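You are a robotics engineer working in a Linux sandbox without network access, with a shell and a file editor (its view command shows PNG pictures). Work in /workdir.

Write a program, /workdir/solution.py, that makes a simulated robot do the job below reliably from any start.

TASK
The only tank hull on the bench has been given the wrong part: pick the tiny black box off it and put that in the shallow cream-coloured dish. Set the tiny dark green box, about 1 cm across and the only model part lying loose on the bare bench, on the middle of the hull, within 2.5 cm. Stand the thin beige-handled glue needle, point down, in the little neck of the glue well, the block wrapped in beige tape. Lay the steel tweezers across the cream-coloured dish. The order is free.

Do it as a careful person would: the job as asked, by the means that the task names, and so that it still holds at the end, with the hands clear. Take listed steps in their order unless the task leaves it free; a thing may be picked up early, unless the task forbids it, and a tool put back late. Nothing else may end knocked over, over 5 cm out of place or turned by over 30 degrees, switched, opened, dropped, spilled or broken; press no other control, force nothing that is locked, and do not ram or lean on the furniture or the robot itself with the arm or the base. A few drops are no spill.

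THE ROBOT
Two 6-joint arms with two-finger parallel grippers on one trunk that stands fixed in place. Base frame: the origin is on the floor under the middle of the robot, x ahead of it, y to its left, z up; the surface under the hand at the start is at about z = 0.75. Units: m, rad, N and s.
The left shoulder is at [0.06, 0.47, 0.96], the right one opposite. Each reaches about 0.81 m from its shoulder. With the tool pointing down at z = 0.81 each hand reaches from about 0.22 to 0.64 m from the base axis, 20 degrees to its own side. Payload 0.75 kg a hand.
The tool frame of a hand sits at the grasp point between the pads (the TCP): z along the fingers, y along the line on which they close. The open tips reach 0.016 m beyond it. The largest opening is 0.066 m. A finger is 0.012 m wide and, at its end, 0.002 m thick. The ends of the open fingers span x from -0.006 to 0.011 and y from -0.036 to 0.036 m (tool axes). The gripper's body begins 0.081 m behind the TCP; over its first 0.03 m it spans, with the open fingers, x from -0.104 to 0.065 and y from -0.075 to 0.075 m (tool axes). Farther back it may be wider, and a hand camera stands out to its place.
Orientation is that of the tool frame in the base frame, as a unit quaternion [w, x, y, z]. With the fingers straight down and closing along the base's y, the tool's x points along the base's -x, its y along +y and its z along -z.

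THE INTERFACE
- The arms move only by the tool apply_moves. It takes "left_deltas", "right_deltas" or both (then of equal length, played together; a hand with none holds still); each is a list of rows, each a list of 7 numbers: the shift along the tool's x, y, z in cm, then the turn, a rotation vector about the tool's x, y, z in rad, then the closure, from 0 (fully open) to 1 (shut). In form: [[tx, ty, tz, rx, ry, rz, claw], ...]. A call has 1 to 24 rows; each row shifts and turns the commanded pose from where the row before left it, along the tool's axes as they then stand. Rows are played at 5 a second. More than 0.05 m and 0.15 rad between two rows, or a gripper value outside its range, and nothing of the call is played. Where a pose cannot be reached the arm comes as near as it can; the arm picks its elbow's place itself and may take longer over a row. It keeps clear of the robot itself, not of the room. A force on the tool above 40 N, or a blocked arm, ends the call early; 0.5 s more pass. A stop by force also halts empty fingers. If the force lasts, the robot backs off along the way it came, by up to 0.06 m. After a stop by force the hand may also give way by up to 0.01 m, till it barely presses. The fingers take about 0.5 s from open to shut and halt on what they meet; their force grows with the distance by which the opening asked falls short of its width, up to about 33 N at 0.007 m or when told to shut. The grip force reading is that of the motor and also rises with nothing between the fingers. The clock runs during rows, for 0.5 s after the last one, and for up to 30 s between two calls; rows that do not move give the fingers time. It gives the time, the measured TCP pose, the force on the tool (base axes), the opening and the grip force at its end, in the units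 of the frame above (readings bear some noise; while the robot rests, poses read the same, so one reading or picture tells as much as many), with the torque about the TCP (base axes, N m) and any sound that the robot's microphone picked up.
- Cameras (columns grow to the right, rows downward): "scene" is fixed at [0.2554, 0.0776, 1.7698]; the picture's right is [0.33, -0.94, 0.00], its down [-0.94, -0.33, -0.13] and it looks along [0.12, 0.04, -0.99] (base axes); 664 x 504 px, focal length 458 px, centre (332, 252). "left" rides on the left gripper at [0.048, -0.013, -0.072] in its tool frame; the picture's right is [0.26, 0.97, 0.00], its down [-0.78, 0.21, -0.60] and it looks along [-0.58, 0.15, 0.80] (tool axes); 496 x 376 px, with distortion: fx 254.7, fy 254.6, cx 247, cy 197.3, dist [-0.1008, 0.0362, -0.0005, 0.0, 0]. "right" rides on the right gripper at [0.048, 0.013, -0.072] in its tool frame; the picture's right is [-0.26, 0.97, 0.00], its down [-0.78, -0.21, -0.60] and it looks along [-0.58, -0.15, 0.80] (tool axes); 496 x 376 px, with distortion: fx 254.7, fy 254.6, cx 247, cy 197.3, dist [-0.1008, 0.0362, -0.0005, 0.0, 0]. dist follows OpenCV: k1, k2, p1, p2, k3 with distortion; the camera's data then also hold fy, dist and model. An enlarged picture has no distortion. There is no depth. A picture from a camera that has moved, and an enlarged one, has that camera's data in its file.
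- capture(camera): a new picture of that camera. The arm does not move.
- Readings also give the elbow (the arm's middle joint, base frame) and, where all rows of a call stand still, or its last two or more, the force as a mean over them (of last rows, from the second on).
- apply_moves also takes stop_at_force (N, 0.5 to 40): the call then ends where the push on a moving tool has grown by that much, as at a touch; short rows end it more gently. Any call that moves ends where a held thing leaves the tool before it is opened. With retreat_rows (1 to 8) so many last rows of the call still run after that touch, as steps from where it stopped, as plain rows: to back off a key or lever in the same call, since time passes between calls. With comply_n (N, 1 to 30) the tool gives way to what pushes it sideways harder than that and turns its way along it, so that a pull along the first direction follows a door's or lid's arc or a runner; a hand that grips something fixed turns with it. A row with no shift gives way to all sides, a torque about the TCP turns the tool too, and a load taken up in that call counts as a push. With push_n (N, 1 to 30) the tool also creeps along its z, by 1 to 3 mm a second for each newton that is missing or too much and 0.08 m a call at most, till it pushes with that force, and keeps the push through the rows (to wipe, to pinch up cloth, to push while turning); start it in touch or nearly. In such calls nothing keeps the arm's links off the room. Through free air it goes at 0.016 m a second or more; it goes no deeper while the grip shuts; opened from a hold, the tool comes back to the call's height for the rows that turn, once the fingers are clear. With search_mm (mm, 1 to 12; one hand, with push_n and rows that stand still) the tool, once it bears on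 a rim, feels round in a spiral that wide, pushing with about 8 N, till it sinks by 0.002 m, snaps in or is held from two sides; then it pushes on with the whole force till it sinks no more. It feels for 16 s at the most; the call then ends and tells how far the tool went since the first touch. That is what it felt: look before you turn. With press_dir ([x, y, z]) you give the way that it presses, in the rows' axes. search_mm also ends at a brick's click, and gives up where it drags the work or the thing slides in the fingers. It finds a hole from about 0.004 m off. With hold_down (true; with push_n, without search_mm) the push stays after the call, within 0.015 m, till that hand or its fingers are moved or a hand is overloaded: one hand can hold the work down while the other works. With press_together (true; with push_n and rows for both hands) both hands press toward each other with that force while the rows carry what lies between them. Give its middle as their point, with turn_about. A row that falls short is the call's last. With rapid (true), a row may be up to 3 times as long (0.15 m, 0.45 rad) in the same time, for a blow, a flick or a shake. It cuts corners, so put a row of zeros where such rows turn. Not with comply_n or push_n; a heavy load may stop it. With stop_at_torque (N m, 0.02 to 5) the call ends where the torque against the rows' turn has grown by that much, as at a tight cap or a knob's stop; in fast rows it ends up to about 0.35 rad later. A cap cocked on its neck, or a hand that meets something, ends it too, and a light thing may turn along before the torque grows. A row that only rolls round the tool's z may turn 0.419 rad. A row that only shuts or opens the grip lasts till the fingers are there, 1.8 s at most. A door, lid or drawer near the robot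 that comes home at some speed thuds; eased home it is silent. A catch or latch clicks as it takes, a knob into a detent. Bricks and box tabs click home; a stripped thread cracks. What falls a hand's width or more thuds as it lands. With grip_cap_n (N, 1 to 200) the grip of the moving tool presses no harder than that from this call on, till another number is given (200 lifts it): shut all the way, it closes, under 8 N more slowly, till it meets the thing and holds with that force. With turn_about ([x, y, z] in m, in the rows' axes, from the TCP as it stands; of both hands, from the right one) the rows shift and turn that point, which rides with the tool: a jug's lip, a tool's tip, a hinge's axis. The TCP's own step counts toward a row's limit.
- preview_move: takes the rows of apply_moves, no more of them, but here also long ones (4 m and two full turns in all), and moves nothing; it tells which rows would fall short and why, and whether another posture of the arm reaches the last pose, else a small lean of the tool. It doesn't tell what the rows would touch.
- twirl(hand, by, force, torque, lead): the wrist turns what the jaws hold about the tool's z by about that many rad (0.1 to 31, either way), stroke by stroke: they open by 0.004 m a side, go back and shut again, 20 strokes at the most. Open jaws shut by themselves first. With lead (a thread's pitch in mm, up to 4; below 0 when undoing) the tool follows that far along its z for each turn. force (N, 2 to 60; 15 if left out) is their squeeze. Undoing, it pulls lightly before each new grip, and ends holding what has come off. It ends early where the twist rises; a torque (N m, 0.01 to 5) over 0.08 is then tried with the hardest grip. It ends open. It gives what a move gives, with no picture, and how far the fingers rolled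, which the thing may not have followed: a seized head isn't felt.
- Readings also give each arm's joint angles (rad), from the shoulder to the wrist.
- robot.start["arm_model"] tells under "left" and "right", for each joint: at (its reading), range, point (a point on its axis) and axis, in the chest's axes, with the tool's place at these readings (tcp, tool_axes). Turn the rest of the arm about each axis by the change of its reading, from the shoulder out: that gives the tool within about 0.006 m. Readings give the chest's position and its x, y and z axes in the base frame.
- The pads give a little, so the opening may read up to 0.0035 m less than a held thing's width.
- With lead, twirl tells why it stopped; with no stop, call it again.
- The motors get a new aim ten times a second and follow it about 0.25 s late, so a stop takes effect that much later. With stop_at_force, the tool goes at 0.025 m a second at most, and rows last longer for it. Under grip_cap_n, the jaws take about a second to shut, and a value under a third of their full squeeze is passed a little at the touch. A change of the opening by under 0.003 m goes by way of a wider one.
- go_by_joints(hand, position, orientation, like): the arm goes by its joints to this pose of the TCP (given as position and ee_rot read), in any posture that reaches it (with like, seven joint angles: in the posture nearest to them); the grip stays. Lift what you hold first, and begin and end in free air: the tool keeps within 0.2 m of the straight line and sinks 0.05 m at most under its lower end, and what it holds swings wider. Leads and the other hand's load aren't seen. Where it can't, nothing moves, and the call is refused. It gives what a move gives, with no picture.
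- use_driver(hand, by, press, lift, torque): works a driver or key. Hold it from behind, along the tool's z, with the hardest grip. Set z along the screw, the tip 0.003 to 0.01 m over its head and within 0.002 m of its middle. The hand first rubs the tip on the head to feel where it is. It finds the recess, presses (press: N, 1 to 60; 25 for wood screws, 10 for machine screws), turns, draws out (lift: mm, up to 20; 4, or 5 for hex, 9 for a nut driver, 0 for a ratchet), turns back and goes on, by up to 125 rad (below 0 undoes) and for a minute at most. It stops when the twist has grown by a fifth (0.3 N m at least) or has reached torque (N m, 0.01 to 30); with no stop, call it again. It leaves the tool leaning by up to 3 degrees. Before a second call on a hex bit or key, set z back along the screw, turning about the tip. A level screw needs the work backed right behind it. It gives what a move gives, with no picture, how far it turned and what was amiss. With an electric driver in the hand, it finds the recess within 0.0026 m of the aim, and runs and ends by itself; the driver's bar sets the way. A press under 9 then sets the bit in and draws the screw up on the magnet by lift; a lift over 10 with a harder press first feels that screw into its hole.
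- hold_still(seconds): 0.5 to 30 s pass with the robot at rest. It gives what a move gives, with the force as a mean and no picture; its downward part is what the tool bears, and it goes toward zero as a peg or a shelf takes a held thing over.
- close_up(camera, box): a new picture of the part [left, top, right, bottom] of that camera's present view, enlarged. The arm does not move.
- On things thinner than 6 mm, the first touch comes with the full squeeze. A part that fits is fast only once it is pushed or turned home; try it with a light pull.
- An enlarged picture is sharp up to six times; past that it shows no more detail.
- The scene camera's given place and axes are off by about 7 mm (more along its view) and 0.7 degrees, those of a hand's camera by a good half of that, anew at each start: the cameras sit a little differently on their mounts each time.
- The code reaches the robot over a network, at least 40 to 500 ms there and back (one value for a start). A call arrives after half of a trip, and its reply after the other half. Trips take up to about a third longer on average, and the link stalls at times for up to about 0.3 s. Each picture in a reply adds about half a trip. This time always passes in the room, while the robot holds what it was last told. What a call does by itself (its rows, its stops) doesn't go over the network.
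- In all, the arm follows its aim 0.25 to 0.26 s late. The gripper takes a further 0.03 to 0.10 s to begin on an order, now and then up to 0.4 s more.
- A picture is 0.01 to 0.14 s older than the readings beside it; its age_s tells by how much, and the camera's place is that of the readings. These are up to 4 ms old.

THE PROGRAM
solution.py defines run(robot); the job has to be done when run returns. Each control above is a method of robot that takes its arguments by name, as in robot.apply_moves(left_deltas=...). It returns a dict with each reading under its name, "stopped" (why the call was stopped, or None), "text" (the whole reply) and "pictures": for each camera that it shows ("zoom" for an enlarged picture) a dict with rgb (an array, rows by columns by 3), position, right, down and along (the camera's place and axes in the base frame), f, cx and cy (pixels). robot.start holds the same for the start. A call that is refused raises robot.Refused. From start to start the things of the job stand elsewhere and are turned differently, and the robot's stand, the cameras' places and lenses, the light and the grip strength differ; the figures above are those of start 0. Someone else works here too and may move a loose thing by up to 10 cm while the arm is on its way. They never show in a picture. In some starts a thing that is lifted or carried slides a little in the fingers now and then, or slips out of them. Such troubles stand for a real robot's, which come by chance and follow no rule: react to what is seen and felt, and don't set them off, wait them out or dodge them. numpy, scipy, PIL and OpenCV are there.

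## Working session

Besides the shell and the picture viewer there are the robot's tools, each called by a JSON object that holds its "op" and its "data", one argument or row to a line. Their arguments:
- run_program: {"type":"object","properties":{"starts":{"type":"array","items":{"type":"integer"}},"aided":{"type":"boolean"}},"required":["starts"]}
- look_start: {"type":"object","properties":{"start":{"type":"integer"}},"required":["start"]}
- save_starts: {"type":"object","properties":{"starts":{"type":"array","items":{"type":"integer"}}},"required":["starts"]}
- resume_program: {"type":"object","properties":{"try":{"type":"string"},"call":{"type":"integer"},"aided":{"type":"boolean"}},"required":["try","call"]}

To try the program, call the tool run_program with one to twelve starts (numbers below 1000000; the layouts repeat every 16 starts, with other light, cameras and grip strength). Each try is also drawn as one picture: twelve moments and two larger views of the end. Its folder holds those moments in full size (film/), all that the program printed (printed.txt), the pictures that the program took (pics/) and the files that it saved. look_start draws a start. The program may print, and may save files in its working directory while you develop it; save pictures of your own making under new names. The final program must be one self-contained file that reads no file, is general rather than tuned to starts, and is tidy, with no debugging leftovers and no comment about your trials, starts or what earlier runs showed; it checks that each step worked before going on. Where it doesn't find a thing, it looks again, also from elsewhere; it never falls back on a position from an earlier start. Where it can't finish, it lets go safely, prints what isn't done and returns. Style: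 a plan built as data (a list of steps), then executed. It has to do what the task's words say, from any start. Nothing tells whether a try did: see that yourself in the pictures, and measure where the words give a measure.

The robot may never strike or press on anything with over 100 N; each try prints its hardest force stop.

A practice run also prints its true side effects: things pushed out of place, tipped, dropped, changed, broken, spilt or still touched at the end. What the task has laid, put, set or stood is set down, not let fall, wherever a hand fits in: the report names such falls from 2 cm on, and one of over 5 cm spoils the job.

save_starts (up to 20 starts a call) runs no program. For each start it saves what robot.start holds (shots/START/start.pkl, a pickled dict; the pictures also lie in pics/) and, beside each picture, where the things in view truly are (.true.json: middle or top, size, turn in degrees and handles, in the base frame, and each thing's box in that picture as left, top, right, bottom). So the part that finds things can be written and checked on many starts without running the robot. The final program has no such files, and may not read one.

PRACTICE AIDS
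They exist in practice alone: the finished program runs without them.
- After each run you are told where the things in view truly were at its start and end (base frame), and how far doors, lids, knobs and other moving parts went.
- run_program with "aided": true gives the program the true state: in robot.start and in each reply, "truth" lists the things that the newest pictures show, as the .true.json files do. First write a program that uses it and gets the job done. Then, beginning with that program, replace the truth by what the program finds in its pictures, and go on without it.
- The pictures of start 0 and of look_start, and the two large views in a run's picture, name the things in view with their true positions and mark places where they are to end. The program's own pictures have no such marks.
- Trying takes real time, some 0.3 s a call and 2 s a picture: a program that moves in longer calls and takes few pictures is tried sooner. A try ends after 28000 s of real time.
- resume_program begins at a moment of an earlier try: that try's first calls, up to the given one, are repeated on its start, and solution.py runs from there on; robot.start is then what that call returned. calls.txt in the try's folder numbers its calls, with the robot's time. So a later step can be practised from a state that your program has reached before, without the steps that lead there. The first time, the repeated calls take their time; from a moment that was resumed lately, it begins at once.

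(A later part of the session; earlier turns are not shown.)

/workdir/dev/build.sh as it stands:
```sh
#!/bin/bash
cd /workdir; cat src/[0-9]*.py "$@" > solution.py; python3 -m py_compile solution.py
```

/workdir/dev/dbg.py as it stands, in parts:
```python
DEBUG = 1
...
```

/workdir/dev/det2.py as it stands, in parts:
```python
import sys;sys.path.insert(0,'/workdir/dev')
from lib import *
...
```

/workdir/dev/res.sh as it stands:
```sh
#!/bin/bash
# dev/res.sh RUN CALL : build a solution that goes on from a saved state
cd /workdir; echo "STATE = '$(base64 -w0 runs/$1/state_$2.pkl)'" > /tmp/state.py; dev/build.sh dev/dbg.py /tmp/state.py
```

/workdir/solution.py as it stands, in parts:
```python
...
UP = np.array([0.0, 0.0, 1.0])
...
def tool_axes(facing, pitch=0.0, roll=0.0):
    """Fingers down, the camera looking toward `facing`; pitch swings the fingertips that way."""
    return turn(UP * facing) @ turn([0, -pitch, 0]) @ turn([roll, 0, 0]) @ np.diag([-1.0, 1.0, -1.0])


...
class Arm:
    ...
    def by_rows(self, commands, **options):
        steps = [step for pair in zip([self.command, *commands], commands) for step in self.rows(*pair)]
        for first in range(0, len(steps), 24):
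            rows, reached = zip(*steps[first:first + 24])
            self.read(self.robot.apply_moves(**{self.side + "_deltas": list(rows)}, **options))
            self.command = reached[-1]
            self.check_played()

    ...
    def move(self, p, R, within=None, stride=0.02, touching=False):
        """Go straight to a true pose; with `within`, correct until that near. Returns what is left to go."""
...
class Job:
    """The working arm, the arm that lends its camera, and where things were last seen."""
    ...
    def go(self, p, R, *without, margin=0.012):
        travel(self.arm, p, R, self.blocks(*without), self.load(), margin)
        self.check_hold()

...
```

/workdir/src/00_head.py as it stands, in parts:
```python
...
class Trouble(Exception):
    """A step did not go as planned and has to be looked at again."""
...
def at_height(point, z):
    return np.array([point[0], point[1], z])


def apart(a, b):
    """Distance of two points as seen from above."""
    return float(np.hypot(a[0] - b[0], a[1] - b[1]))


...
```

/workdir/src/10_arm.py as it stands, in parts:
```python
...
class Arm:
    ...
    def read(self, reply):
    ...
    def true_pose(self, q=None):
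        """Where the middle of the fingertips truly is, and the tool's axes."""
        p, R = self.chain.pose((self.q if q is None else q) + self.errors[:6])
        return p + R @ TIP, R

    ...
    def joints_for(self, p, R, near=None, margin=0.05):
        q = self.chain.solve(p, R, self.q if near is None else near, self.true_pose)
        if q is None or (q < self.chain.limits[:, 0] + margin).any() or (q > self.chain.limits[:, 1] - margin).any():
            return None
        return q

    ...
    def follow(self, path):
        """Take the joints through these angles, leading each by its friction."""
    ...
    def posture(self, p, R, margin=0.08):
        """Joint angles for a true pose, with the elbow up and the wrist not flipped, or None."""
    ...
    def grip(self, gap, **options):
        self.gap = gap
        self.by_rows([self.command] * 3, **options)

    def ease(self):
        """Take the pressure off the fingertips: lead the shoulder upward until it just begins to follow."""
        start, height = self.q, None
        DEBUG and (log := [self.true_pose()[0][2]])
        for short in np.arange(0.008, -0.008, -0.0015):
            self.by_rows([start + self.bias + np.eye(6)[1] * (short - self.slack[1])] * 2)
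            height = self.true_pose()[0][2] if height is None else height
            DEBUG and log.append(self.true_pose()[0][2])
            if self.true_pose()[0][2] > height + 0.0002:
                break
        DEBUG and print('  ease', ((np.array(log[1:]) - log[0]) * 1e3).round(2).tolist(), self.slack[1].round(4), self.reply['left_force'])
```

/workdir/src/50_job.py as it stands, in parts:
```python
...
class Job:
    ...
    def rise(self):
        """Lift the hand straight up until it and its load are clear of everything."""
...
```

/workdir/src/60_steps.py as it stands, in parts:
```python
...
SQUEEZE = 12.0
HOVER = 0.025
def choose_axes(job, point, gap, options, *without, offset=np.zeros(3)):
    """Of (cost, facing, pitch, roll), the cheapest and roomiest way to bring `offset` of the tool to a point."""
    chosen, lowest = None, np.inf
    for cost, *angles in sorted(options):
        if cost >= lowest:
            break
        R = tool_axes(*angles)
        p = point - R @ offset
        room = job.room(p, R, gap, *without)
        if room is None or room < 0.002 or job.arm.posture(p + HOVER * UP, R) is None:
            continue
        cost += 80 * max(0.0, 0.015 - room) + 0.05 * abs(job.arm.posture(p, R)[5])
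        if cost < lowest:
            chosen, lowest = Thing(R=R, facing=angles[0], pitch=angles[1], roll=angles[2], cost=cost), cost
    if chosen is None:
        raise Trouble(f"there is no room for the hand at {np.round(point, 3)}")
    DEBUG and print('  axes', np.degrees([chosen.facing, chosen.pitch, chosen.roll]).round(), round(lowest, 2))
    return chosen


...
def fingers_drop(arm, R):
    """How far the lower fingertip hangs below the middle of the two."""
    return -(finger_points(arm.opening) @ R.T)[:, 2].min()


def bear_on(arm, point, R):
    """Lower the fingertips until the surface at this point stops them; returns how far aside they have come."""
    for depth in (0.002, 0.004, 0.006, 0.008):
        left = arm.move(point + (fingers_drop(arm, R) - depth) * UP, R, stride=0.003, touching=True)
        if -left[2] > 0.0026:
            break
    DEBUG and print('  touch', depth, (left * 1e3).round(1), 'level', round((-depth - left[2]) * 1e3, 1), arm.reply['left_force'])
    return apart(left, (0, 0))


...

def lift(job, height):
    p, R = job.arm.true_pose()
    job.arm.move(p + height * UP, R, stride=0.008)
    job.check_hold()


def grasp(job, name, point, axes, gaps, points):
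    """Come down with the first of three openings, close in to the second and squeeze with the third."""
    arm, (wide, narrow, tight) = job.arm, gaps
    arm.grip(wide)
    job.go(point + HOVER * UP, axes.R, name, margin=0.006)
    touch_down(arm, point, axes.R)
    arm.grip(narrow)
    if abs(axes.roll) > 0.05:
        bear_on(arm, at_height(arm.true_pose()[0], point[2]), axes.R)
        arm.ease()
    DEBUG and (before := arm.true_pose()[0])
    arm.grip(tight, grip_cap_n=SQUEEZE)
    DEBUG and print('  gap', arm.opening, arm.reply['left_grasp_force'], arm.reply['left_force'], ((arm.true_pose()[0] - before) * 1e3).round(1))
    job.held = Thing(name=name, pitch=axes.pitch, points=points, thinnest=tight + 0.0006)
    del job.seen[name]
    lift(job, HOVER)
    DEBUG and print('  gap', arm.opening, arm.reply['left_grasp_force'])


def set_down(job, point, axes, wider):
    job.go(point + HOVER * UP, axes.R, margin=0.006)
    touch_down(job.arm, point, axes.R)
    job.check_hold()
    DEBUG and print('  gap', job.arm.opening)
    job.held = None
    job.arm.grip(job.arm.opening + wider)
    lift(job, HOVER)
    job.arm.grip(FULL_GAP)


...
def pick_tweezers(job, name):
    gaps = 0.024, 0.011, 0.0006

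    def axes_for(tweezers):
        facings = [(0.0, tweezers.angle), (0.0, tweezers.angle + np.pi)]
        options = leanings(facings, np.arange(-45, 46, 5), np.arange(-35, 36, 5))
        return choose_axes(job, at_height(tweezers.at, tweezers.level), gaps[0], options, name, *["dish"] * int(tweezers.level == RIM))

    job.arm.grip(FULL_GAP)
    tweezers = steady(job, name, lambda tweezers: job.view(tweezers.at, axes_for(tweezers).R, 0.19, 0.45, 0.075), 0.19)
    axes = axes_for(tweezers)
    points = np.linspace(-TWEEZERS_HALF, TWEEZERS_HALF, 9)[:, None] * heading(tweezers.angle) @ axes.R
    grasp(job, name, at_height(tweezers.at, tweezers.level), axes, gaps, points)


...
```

View /workdir/runs/018_start10/film.png

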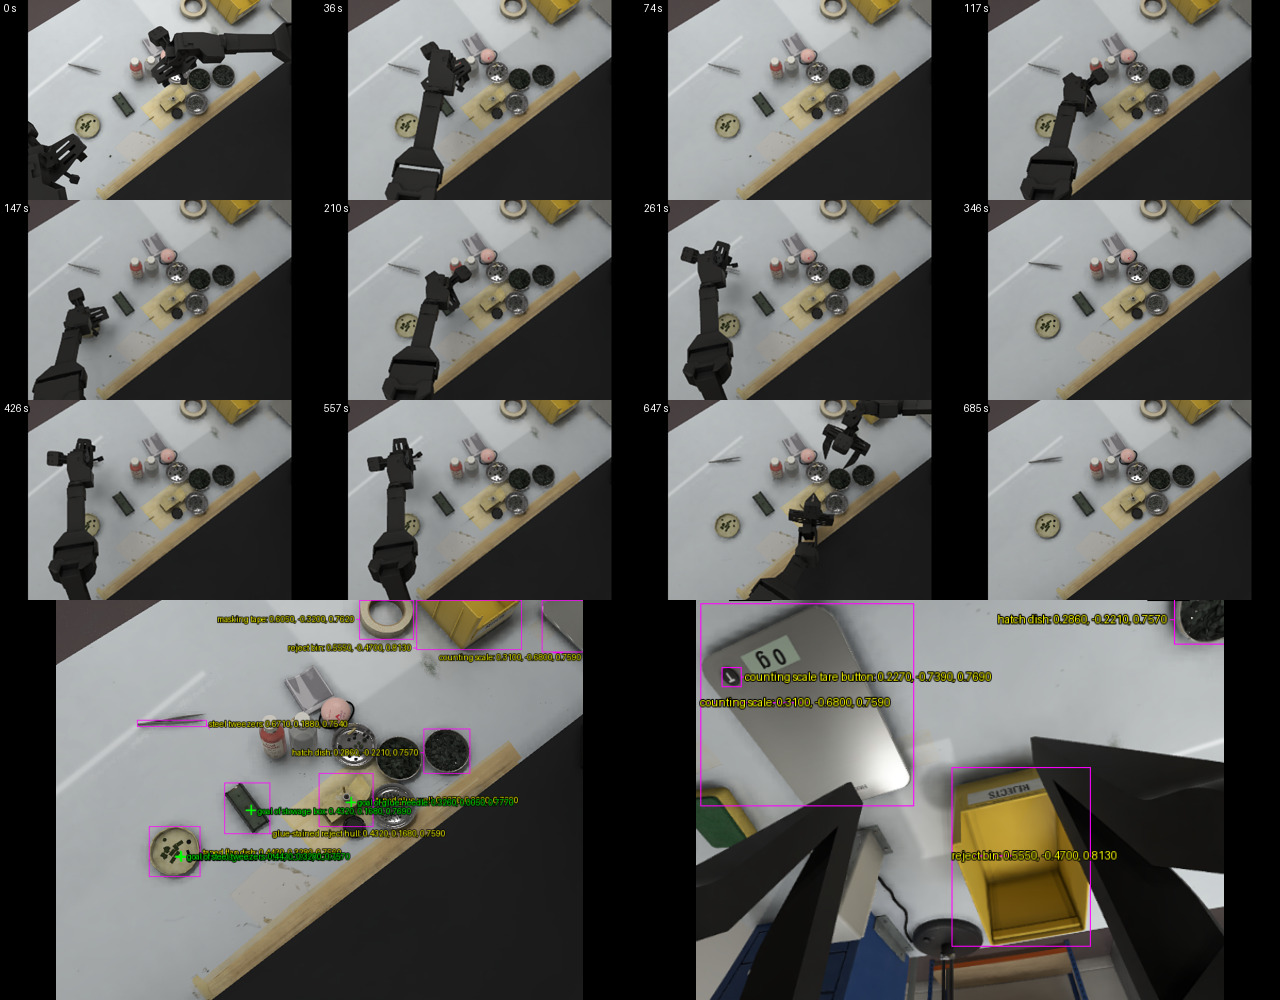

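```bash
cd /workdir; for s in 0 5 13; do tail -n1 runs/018_start$s/full.txt; done; grep -h "ease\|touch\|gap.*\[\|==\|Trou" runs/018_start{0,5,13}/full.txt | cut -c1-100 | awk '{printf "%s |", $0} /gap|==/{print ""}' | cut -c1-260
cat > /tmp/probe.py <<'E'
def work(job):
    arm=job.arm;pt=np.array([0.646,0.214,0.79]);job.map=[]
    np.set_printoptions(precision=1,suppress=True,linewidth=250)
    for roll in (-15,-32):
        R=tool_axes(np.radians(37),np.radians(5),np.radians(roll))
        job.go(pt+0.02*UP,R);arm.move(pt,R,within=0.002)
        print('Trouble q',arm.q.round(2).tolist(),arm.bias*1e3,arm.slack*1e3,(arm.command-arm.q)*1e3)
        for j,amp in ((1,0.03),(2,0.02)):
            q0=arm.q.copy();c0=arm.command.copy();mid=q0[j]+arm.bias[j];out=[]
            for d in list(np.linspace(0.5,-1,7))+list(np.linspace(-.75,1,8))+[0.5,0]:
                c=c0.copy();c[j]=mid+d*amp;arm.by_rows([c]*2);out.append(((c[j]-arm.q[j])*1e3,(arm.q[j]-q0[j])*1e3,(arm.q[3-j]-q0[3-j])*1e3))
            print('Trouble',j,'\n',np.array(out).T)
    Job.step_aside=lambda s:0
E
dev/res.sh 018_start10 127; cat /tmp/probe.py >> solution.py
```

```text
real s 454 cpu 82 {'apply_moves': 286, 'capture': 26, 'close_up': 37, 'go_by_joints': 2} 240
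real s 479 cpu 82 {'apply_moves': 312, 'capture': 29, 'close_up': 34, 'go_by_joints': 2} 240
real s 507 cpu 88 {'apply_moves': 324, 'capture': 30, 'close_up': 48, 'go_by_joints': 3} 253
== black box 1 71.5 |
  touch 0.004 [-1.4  0.3 -4.2] level 0.2 [-12.3, 12.1, 8.7] |  ease [0.08, 0.18, 0.3] 0.0148 [-1.1, 0.2, -3.3] |  gap 0.0044 10.6 [5.5, -4.2, -0.2] [0.  0.1 0. ] |
  touch 0.004 [-0.3 -0.3 -3.7] level -0.3 [-0.4, 1.3, 10.2] |  ease [0.29, 0.49] 0.0179 [0.6, -1.6, -4.4] |== green box 1 156.7 |
  touch 0.004 [ 0.7 -0.8 -3.8] level -0.2 [-19.1, 11.6, 16.8] |  ease [0.11, 0.31, 0.42] 0.0184 [4.0, -1.9, -7.9] |  gap 0.0044 11.8 [3.3, -0.6, -0.5] [ 0.2 -0.2  0.3] |
  touch 0.004 [-2.4 -0.2 -4.4] level 0.4 [-5.9, 5.5, 9.6] |  ease [0.12, 0.42] 0.0193 [0.7, -1.7, -5.2] |== tweezers 1 223.7 |
  touch 0.004 [-1.7  1.  -3.9] level -0.1 [-12.9, 4.4, 6.0] |  ease [3.25, 3.41, 5.62] 0.0195 [4.0, -2.4, -2.0] |  gap 0.0027 14.7 [11.8, -3.6, 0.1] [ 0.2  0.5 -0.7] |
  touch 0.002 [-2.3  0.8 -6.4] level 4.4 [-2.8, 0.6, 13.9] |  ease [0.1, 0.4] 0.0202 [1.1, 1.5, -6.7] |== needle 1 288.9 |
  touch 0.004 [ 0.1 -0.2 -3.8] level -0.2 [1.9, -3.1, 13.3] |  ease [0.66, 0.94] 0.0202 [-3.2, 3.3, -4.2] |  gap 0.003 15.1 [5.5, -9.5, 0.0] [ 0.2 -0.5  0.3] |
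== black box 1 72.2 |
  touch 0.002 [-0.2  0.7 -3.1] level 1.1 [-3.0, 0.3, 10.7] |  ease [-0.02, 0.08, 0.18] 0.0163 [5.9, -5.0, -4.0] |  gap 0.0043 12.8 [5.8, -4.4, -0.5] [ 0.1 -0.2  0.3] |
  touch 0.002 [-2.7  1.2 -3.1] level 1.1 [-15.9, 6.7, 7.0] |  ease [-0.01, 0.19] 0.0225 [6.4, -1.5, -3.8] |== green box 1 155.8 |
  touch 0.004 [ 0.2 -1.5 -4.2] level 0.2 [-7.8, 9.4, 21.5] |  ease [1.1, 2.1] 0.0239 [2.3, -3.0, -8.4] |  gap 0.0044 12.6 [2.1, -1.8, -3.5] [ 0.2 -0.3  0.4] |
  touch 0.002 [-0.5  0.3 -3.8] level 1.8 [-0.4, 1.6, 10.5] |  ease [-0.09, 0.11] 0.0224 [14.5, -10.6, -5.8] |== tweezers 1 214.8 |
  touch 0.002 [-0.2  0.5 -3.4] level 1.4 [-15.2, 15.4, 10.3] |  ease [-0.13, 0.58] 0.022 [-2.6, 1.2, -4.9] |  gap 0.003 11.7 [-2.9, 3.5, 0.3] [ 0.1 -0.1  0.7] |
  touch 0.002 [-2.5  0.5 -4.3] level 2.3 [9.7, -2.2, 10.3] |  ease [0.91, 4.38] 0.0221 [-18.5, 5.7, -3.0] |== needle 1 286.0 |
  touch 0.002 [ 0.2  0.3 -3.3] level 1.3 [-10.1, 18.5, 10.1] |  ease [1.5, 2.2] 0.0218 [1.4, -2.5, -5.4] |  gap 0.0 0.1 [-1.8, 3.0, -3.9] [ 0.1 -0.1  1.7] |
Trouble: the needle is not in the fingers |== needle 2 330.9 |
  touch 0.002 [ 0.2  0.3 -3. ] level 1.0 [-12.5, 21.6, 10.8] |  ease [0.0, 0.17, 0.27] 0.0221 [3.7, -6.3, -6.3] |  gap 0.0033 12.0 [8.8, -12.6, -0.3] [0.5 0.2 0.3] |
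== black box 1 78.6 |
  touch 0.004 [-1.6  1.5 -4.3] level 0.3 [1.9, -1.2, 13.3] |  ease [0.8, 1.2] 0.016 [-3.3, 2.7, -3.9] |  gap 0.0045 14.6 [-1.3, 1.7, 0.0] [ 0.1 -0.4  0.4] |
  touch 0.004 [-1.   1.1 -3.6] level -0.4 [-13.9, 2.7, 6.7] |  ease [0.19, 0.39, 1.4] 0.0179 [-5.8, 2.7, -5.7] |== green box 1 175.4 |
  touch 0.004 [-0.1 -0.1 -3.5] level -0.5 [-13.3, 5.8, 15.7] |  ease [0.19, 0.29, 0.39, 0.59] 0.0181 [3.9, -3.0, -6.2] |  gap 0.0045 13.4 [4.0, -1.6, 0.1] [ 0.1 -0.1  0.4] |
  touch 0.002 [-2.4  0.8 -3.2] level 1.2 [-5.7, 4.4, 7.9] |  ease [0.1, 0.3, 0.28, 0.38] 0.0184 [10.4, -9.2, -4.6] |== tweezers 1 251.1 |
  touch 0.004 [-0.3  0.4 -3.8] level -0.2 [-14.6, 9.4, 8.4] |  ease [0.18, 0.38, 0.39] 0.0191 [6.4, -3.8, -4.0] |  touch 0.004 [-2.   1.7 -3.8] level -0.2 [24.9, -14.4, 4.4] |  ease [0.21, 0.31, 0.41] 0.0191 [9.1, -4.5, -5.3] |  gap 0.0033 13.9 [-0.5, 0.7, -0.
  touch 0.004 [-1.9  0.3 -3.9] level -0.1 [-1.0, 1.9, 7.1] |  ease [0.19, 0.28, 0.68] 0.0192 [0.3, 0.3, -6.9] |== needle 1 339.1 |
  touch 0.002 [-1.4  1.4 -3.3] level 1.3 [2.5, -6.8, 9.5] |  ease [1.51, 1.81] 0.0192 [1.7, -3.0, -4.7] |  gap 0.0032 14.8 [1.5, -0.8, 0.7] [ 0.2 -0.3  0.4] |
```

{"op": "resume_program", "data": {
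  "try": "018_start10",
  "call": 127
}}

```text
start 10: the program ran to its end; ended at 310 s after 72 calls; force stops 0; side effects: none; picture: runs/019_start10/film.png
truly, at the start (base frame, m): glue needle middle [0.32, 0.136, 0.752], turned 0.0 degrees; taped glue well middle [0.327, 0.0, 0.769], turned -90.0 degrees; stowage box middle [0.43, 0.17, 0.765], turned -90.0 degrees; dish flaps top [0.443, 0.328, 0.751], turned -104.0 degrees; stowage box middle [0.296, 0.323, 0.751], turned 108.0 degrees; glue-stained reject hull middle [0.43, 0.17, 0.759], turned 0.0 degrees; steel tweezers middle [0.646, 0.214, 0.754], turned -144.0 degrees; taped flap dish middle [0.443, 0.328, 0.756], turned -104.0 degrees; lid middle [0.474, -0.002, 0.868], turned 70.0 degrees; lid middle [0.5, 0.05, 0.878], turned -134.0 degrees; glue bottle middle [0.474, -0.002, 0.811], turned 70.0 degrees; glue remover bottle middle [0.5, 0.05, 0.816], turned -134.0 degrees; hatch cover middle [0.383, -0.066, 0.752], turned -90.0 degrees; hatch cover middle [0.395, -0.06, 0.752], turned -50.0 degrees; hatch cover middle [0.404, -0.069, 0.755], turned -20.0 degrees; black dipping cap middle [0.274, 0.023, 0.754], turned -90.0 degrees
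truly, at the end (base frame, m): glue needle middle [0.32, 0.136, 0.752], turned 0.0 degrees; taped glue well middle [0.327, 0.0, 0.769], turned -90.0 degrees; stowage box middle [0.428, 0.309, 0.753], turned -14.0 degrees; dish flaps top [0.443, 0.328, 0.751], turned -104.0 degrees; stowage box middle [0.43, 0.17, 0.765], turned 90.0 degrees; glue-stained reject hull middle [0.432, 0.168, 0.759], turned 0.0 degrees; steel tweezers middle [0.646, 0.214, 0.754], turned -144.0 degrees; taped flap dish middle [0.443, 0.328, 0.756], turned -104.0 degrees; tweezer arm middle [0.65, 0.207, 0.754], turned to -0.0 degrees (shut 0.0, open 6.0); mud flap middle [0.452, 0.312, 0.752], turned 90.0 degrees; spare wheel middle [0.444, 0.297, 0.753], turned -104.0 degrees; mud flap middle [0.45, 0.323, 0.752], turned -178.0 degrees; glue remover bottle middle [0.5, 0.05, 0.816], turned -134.0 degrees; mud flap middle [0.456, 0.34, 0.754], turned -5.0 degrees; mud flap middle [0.445, 0.333, 0.754], turned -73.0 degrees; mud flap middle [0.437, 0.329, 0.752], turned 109.0 degrees
truly, parts that move: dial turns from 0 (shut) to 355 (open) degrees: 0 at the start, 0 to 0 on the way, 0 at the end; tweezer arm turns from 0 (shut) to 6 (open) degrees: -0 at the start, -0 to -0 on the way, -0 at the end
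Trouble q [0.37, 1.04, 0.74, 0.09, 1.09, 0.89] [  3.3 -22.4   8.5   0.6  -9.1   0. ] [ 2.5 17.7  5.6  1.   3.6  2.8] [ 1.4 -2.9  9.5  1.3 -9.6  2.5]
Trouble 1 
 [[ -7.2 -16.7 -23.5 -32.1 -40.4 -47.8 -46.3 -38.6 -30.3 -20.9 -15.9  -8.3   0.3   4.    4.2 -13.5 -26.6]
 [ -0.2   1.8   1.1   2.2   2.9   2.8  -6.1  -6.4  -7.1  -9.1  -6.6  -6.6  -7.7  -4.    3.3   6.1   4.2]
 [  0.4 -10.   -9.1  -7.2  -9.2  -6.7   3.3   2.    2.2   0.7   2.    1.8   5.4  12.6  12.5   6.9   2.8]]
Trouble 2 
 [[  6.5   8.6   6.4   3.9  13.5  11.9  18.8   2.5   7.5  11.9  20.6  24.3  11.1  18.6  14.2  12.2  11.4]
 [ 12.    4.9   2.1  -0.4 -15.1 -18.4 -30.3  -9.   -9.   -8.5 -12.1 -10.8   7.4   4.9  14.3   6.3  -2.9]
 [ -0.4   0.9  -1.3  -0.2   1.8   1.9   1.   -1.   -1.   -0.6   1.2   0.7  -0.4   0.4  -0.7  -1.7  -1.9]]
Trouble q [0.32, 0.86, 1.17, 0.44, 0.63, 0.56] [ -0.4 -23.    3.8   5.   -5.6  -4.1] [ 2.5 18.1  5.6  1.   3.6  2.9] [-3.5 -2.8  8.4  6.5 -9.3 -8.9]
Trouble 1 
 [[ -8.5 -16.1 -23.3 -30.5 -37.4 -44.8 -48.9 -41.2 -33.3 -25.  -17.8 -10.3  -3.   -2.7  -3.1 -17.3 -33.9]
 [  0.5   0.6   0.3   0.   -0.6  -0.7  -4.1  -4.3  -4.7  -5.5  -5.2  -5.2  -5.    2.2  10.1   9.3  10.9]
 [ -0.6   0.3  -0.2  -0.3   0.4  -1.3  -0.5   4.5   5.4   6.9   5.4   6.6   7.2   3.4   5.1   2.4  -2.5]]
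Trouble 2 
 [[ 12.2   5.6  -1.2  -0.9  -0.6   1.5   4.9  10.8  14.9  13.2  10.   12.9  17.7  14.3  11.2   1.6   1.2]
 [  1.6   3.2   5.   -0.3  -5.6 -12.7 -21.  -21.9 -21.  -14.3  -6.2  -4.1  -3.9   4.5  12.6  12.2   2.6]
 [ -1.   -1.7  -2.7  -2.5  -3.8  -2.1  -3.4  -3.5  -3.9  -3.4  -4.5  -4.8  -5.   -4.7  -5.7  -6.8  -6. ]]
Trouble? no; placed [True, True, False, False]
```

```bash
cd /workdir; cat > dev/ed.py <<'E'
def sub(f,a,b):
    f='/workdir/src/'+f;s=open(f).read(); assert s.count(a)==1,(f,a,s.count(a)); open(f,'w').write(s.replace(a,b))
def cut(f,a,b,new):
    f='/workdir/src/'+f;s=open(f).read();i=s.index(a);j=s.index(b,i) if b else len(s);open(f,'w').write(s[:i]+new+s[j:])
E
cat > /tmp/e.py <<'E'
import sys;sys.path.insert(0,'/workdir/dev')
from ed import *
cut('10_arm.py','    def ease(',None,'''    def height(self):
        return self.true_pose()[0][2]

    def push(self, shift):
        """Move the command on by this shift, whether or not the hand has followed it so far."""
        p, R = self.true_pose()
        q = self.joints_for(p + shift, R, margin=0.0)
        if q is None:
            raise Trouble(f"the {self.side} arm is at the end of its reach")
        self.by_rows([self.command + q - self.q] * 2)

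    def ease(self):
        """Take the pressure off the fingertips: lead the shoulder upward until it begins to follow. Returns the rise."""
        height, sinking = self.height(), self.q[1] + self.bias[1] + self.slack[1]
        DEBUG and (log := [])
        for back in np.arange(0.016, 0.05, 0.002):
            self.by_rows([np.where(np.arange(6) == 1, sinking - back, self.command)] * 2)
            DEBUG and log.append(round(float(self.height() - height) * 1e3, 1))
            if self.height() > height + 0.00025:
                break
        DEBUG and print('  ease', log, self.slack[1].round(4), self.reply['left_force'])
        return self.height() - height


''')
cut('60_steps.py','def bear_on(','def lift(','''def bear_on(arm, point, R, firmly):
    """Lower the fingertips until the surface at this point stops them; `firmly` doubts a stop that comes early."""
    aim = point + fingers_drop(arm, R) * UP
    arm.move(aim - 0.0005 * UP, R, stride=0.003, touching=True)
    DEBUG and (log := [round(float(arm.height() - aim[2]) * 1e3, 1)])
    stalls = 0
    for _ in range(7):
        height = arm.height()
        arm.push(-0.002 * UP)
        DEBUG and log.append(round(float(arm.height() - aim[2]) * 1e3, 1))
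        stalls = stalls + 1 if arm.height() > height - 0.0007 else 0
        if stalls > firmly * np.clip((arm.height() - aim[2]) // 0.0008, 0, 2):
            break
    DEBUG and print('  touch', log, ((arm.true_pose()[0] - aim)[:2] * 1e3).round(1), arm.reply['left_force'])


def touch_down(arm, point, R, firmly):
    for _ in range(3):
        arm.move(point + (fingers_drop(arm, R) + 0.006) * UP, R, within=0.0014, stride=0.008)
        bear_on(arm, point, R, firmly)
        if apart(arm.true_pose()[0], point) < 0.0035:
            break


''')
cut('60_steps.py','def grasp(','    job.held = Thing(','''def grasp(job, name, point, axes, gaps, points):
    """Come down with the first of these openings and close through the others, the fingertips just on the surface."""
    arm = job.arm
    arm.grip(gaps[0])
    job.go(point + HOVER * UP, axes.R, name, margin=0.006)
    touch_down(arm, point, axes.R, firmly=True)
    for stage, gap in enumerate(gaps[1:]):
        here = at_height(arm.true_pose()[0], point[2])
        risen = stage > 0 and abs(axes.roll) > 0.05
        if risen:
            bear_on(arm, here, axes.R, firmly=True)
        if (risen or stage == 0) and arm.ease() > 0.0012:
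            bear_on(arm, here, axes.R, firmly=True)
        DEBUG and (before := arm.true_pose()[0])
        arm.grip(gap, grip_cap_n=SQUEEZE)
        DEBUG and print('  gap', arm.opening, arm.reply['left_grasp_force'], arm.reply['left_force'], ((arm.true_pose()[0] - before) * 1e3).round(1))
''')
sub('60_steps.py','thinnest=tight + 0.0006','thinnest=gaps[-1] + 0.0006')
sub('60_steps.py','    touch_down(job.arm, point, axes.R)\n','    touch_down(job.arm, point, axes.R, firmly=False)\n    job.arm.ease()\n')
sub('60_steps.py','gaps = 0.024, 0.011, 0.0006','gaps = 0.024, 0.014, 0.007, 0.0006')
sub('60_steps.py','''        cost += 80 * max(0.0, 0.015 - room) + 0.05 * abs(job.arm.posture(p, R)[5])
''','''        _, _, elbow, _, _, roll = job.arm.posture(p, R)
        cost += 80 * max(0.0, 0.015 - room) + 2 * max(0.0, 1.05 - elbow) + 0.05 * abs(roll)
''')
E
python3 /tmp/e.py; dev/res.sh 018_start10 127
```

```text
(no output)
```

{"op": "resume_program", "data": {
  "try": "018_start10",
  "call": 127
}}

```text
start 10: the program ran to its end; ended at 421 s after 114 calls; force stops 0; side effects: none; picture: runs/020_start10/film.png
truly, at the start (base frame, m): glue needle middle [0.32, 0.136, 0.752], turned 0.0 degrees; taped glue well middle [0.327, 0.0, 0.769], turned -90.0 degrees; stowage box middle [0.43, 0.17, 0.765], turned -90.0 degrees; dish flaps top [0.443, 0.328, 0.751], turned -104.0 degrees; stowage box middle [0.296, 0.323, 0.751], turned 108.0 degrees; glue-stained reject hull middle [0.43, 0.17, 0.759], turned 0.0 degrees; steel tweezers middle [0.646, 0.214, 0.754], turned -144.0 degrees; taped flap dish middle [0.443, 0.328, 0.756], turned -104.0 degrees; lid middle [0.474, -0.002, 0.868], turned 70.0 degrees; lid middle [0.5, 0.05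, 0.878], turned -134.0 degrees; glue bottle middle [0.474, -0.002, 0.811], turned 70.0 degrees; glue remover bottle middle [0.5, 0.05, 0.816], turned -134.0 degrees; hatch cover middle [0.383, -0.066, 0.752], turned -90.0 degrees; hatch cover middle [0.395, -0.06, 0.752], turned -50.0 degrees; hatch cover middle [0.404, -0.069, 0.755], turned -20.0 degrees; black dipping cap middle [0.274, 0.023, 0.754], turned -90.0 degrees
truly, at the end (base frame, m): glue needle middle [0.326, 0.0, 0.788], turned 51.0 degrees; taped glue well middle [0.327, 0.0, 0.769], turned -90.0 degrees; dish flaps top [0.444, 0.327, 0.751], turned -104.0 degrees; stowage box middle [0.43, 0.17, 0.765], turned 90.0 degrees; glue-stained reject hull middle [0.432, 0.168, 0.759], turned 0.0 degrees; steel tweezers middle [0.444, 0.33, 0.766], turned 165.0 degrees; taped flap dish middle [0.444, 0.327, 0.756], turned -104.0 degrees; counting scale middle [0.31, -0.68, 0.759], turned -87.0 degrees; counting scale tare button middle [0.227, -0.739, 0.769], slid to -0.0 (shut 0.0, open 0.002); reject bin middle [0.555, -0.47, 0.813], turned -90.0 degrees; hatch dish middle [0.286, -0.221, 0.757], turned -90.0 degrees; masking tape middle [0.605, -0.32, 0.762], turned -90.0 degrees
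truly, parts that move: counting scale tare button slides from 0 (shut) to 2 (open) mm: -0 at the start, -0 to -0 on the way, -0 at the end; tweezer arm turns from 0 (shut) to 6 (open) degrees: -0 at the start, -0 to 6.1 on the way, -0 at the end
Trouble? no; placed [True, True, np.True_, np.True_]
```

```bash
cd /workdir; grep -v "  see " $(ls -d runs/*_start10|tail -1)/full.txt | cut -c1-170 | head -70
```

```text
-- call 0
== tweezers 1 232.4
  axes [397.   0. -30.] 0.83
  axes [398.   0. -30.] 0.81
  touch [-0.6, -0.6] [-0.5 -1.2] [-7.6, 1.4, 6.3]
  ease [0.5] 0.0177 [3.0, -1.3, -0.3]
  gap 0.0187 0.1 [-5.5, 1.3, 0.1] [0.1 0.1 0.1]
  touch [-0.9, -2.0, -2.1] [ 1.2 -0. ] [-8.4, 2.3, 5.5]
  ease [0.4] 0.0177 [13.3, -4.1, -0.1]
  gap 0.0066 0.9 [14.4, -4.4, -0.2] [-0.5 -0.4 -0.7]
  touch [0.4, -0.7, -0.8] [ 0.5 -1.6] [-20.2, 7.1, 8.6]
  ease [-0.0, 0.1, 0.4] 0.0177 [-12.5, 4.2, -1.7]
  gap 0.0036 13.5 [10.4, -2.9, -0.9] [ 1.  -2.3  3.3]
  gap 0.0036 13.7
  axes [-15.   0.   0.] 0.0
  axes [-15.   0.   0.] 0.0
  touch [1.3, -0.2, -0.3] [ 0.5 -0.7] [-2.7, 2.5, 12.8]
  ease [-0.0, 0.1, 0.2, 0.1, 0.2, 0.1, 0.2, 0.3] 0.0182 [5.6, -2.5, -5.0]
  gap 0.0036
-- call 53
== needle 1 324.6
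  axes [270. -22.   0.] 0.06
  axes [270. -22.   0.] 0.06
  touch [0.3, 0.2] [0.5 0.5] [-5.7, 8.4, 11.8]
  ease [0.1, 0.1, 0.1, 0.3] 0.0182 [-3.7, 4.8, 0.7]
  gap 0.0084 0.7 [0.3, -3.8, 1.9] [-0.5 -0.6 -0.4]
  gap 0.003 14.0 [-3.4, 3.8, 0.1] [ 0.4 -0.4  0.2]
  gap 0.003 14.1
  axes [-45.  68.   0.] 0.02
  axes [-45.  68.   0.] 0.02
  axes [-45.  68.   0.] 0.02
  side 50 [ 2.1 -0.4  0. ] 0.72 0.91
  side 115 [3.4 1.2 0. ] 0.86 0.99
  needle [0.1 0.3 1. ] [ 0.014 -0.003  1.   ] 0.5
  side 115 [3.5 1.1 0. ] 0.85 0.88
  side 50 [2.9 0.5 0. ] 0.74 0.9
  needle [ 0.5 -1.   0.7] [-0.01   0.003 -1.   ] 0.3
  tip [ 0.6 -0.2 -9.6]
  side 50 [2.7 0.4 0. ] 0.79 0.96
  side 115 [3.3 1.  0. ] 0.66 0.97
  needle [ 0.1 -8.4  0.5] [-0.035 -0.159  0.987] 0.5
-- call 103
Trouble? no; placed [True, True, np.True_, np.True_]
real s 238 cpu 47 {'apply_moves': 151, 'capture': 9, 'close_up': 19, 'go_by_joints': 2} 114
```

```bash
cd /workdir; cat > /tmp/e.py <<'E'
import sys;sys.path.insert(0,'/workdir/dev')
from ed import *
sub('10_arm.py','''        self.gap = gap
        self.by_rows([self.command] * 3, **options)
''','''        """Ask for this opening and wait until the fingers are there or have halted."""
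        self.gap = gap
        for _ in range(4):
            before = self.opening
            self.by_rows([self.command] * 3, **options)
            if abs(self.opening - gap) < 0.001 or abs(self.opening - before) < 0.0003:
                break
''')
E
python3 /tmp/e.py; dev/build.sh dev/dbg.py
```

```text
(no output)
```

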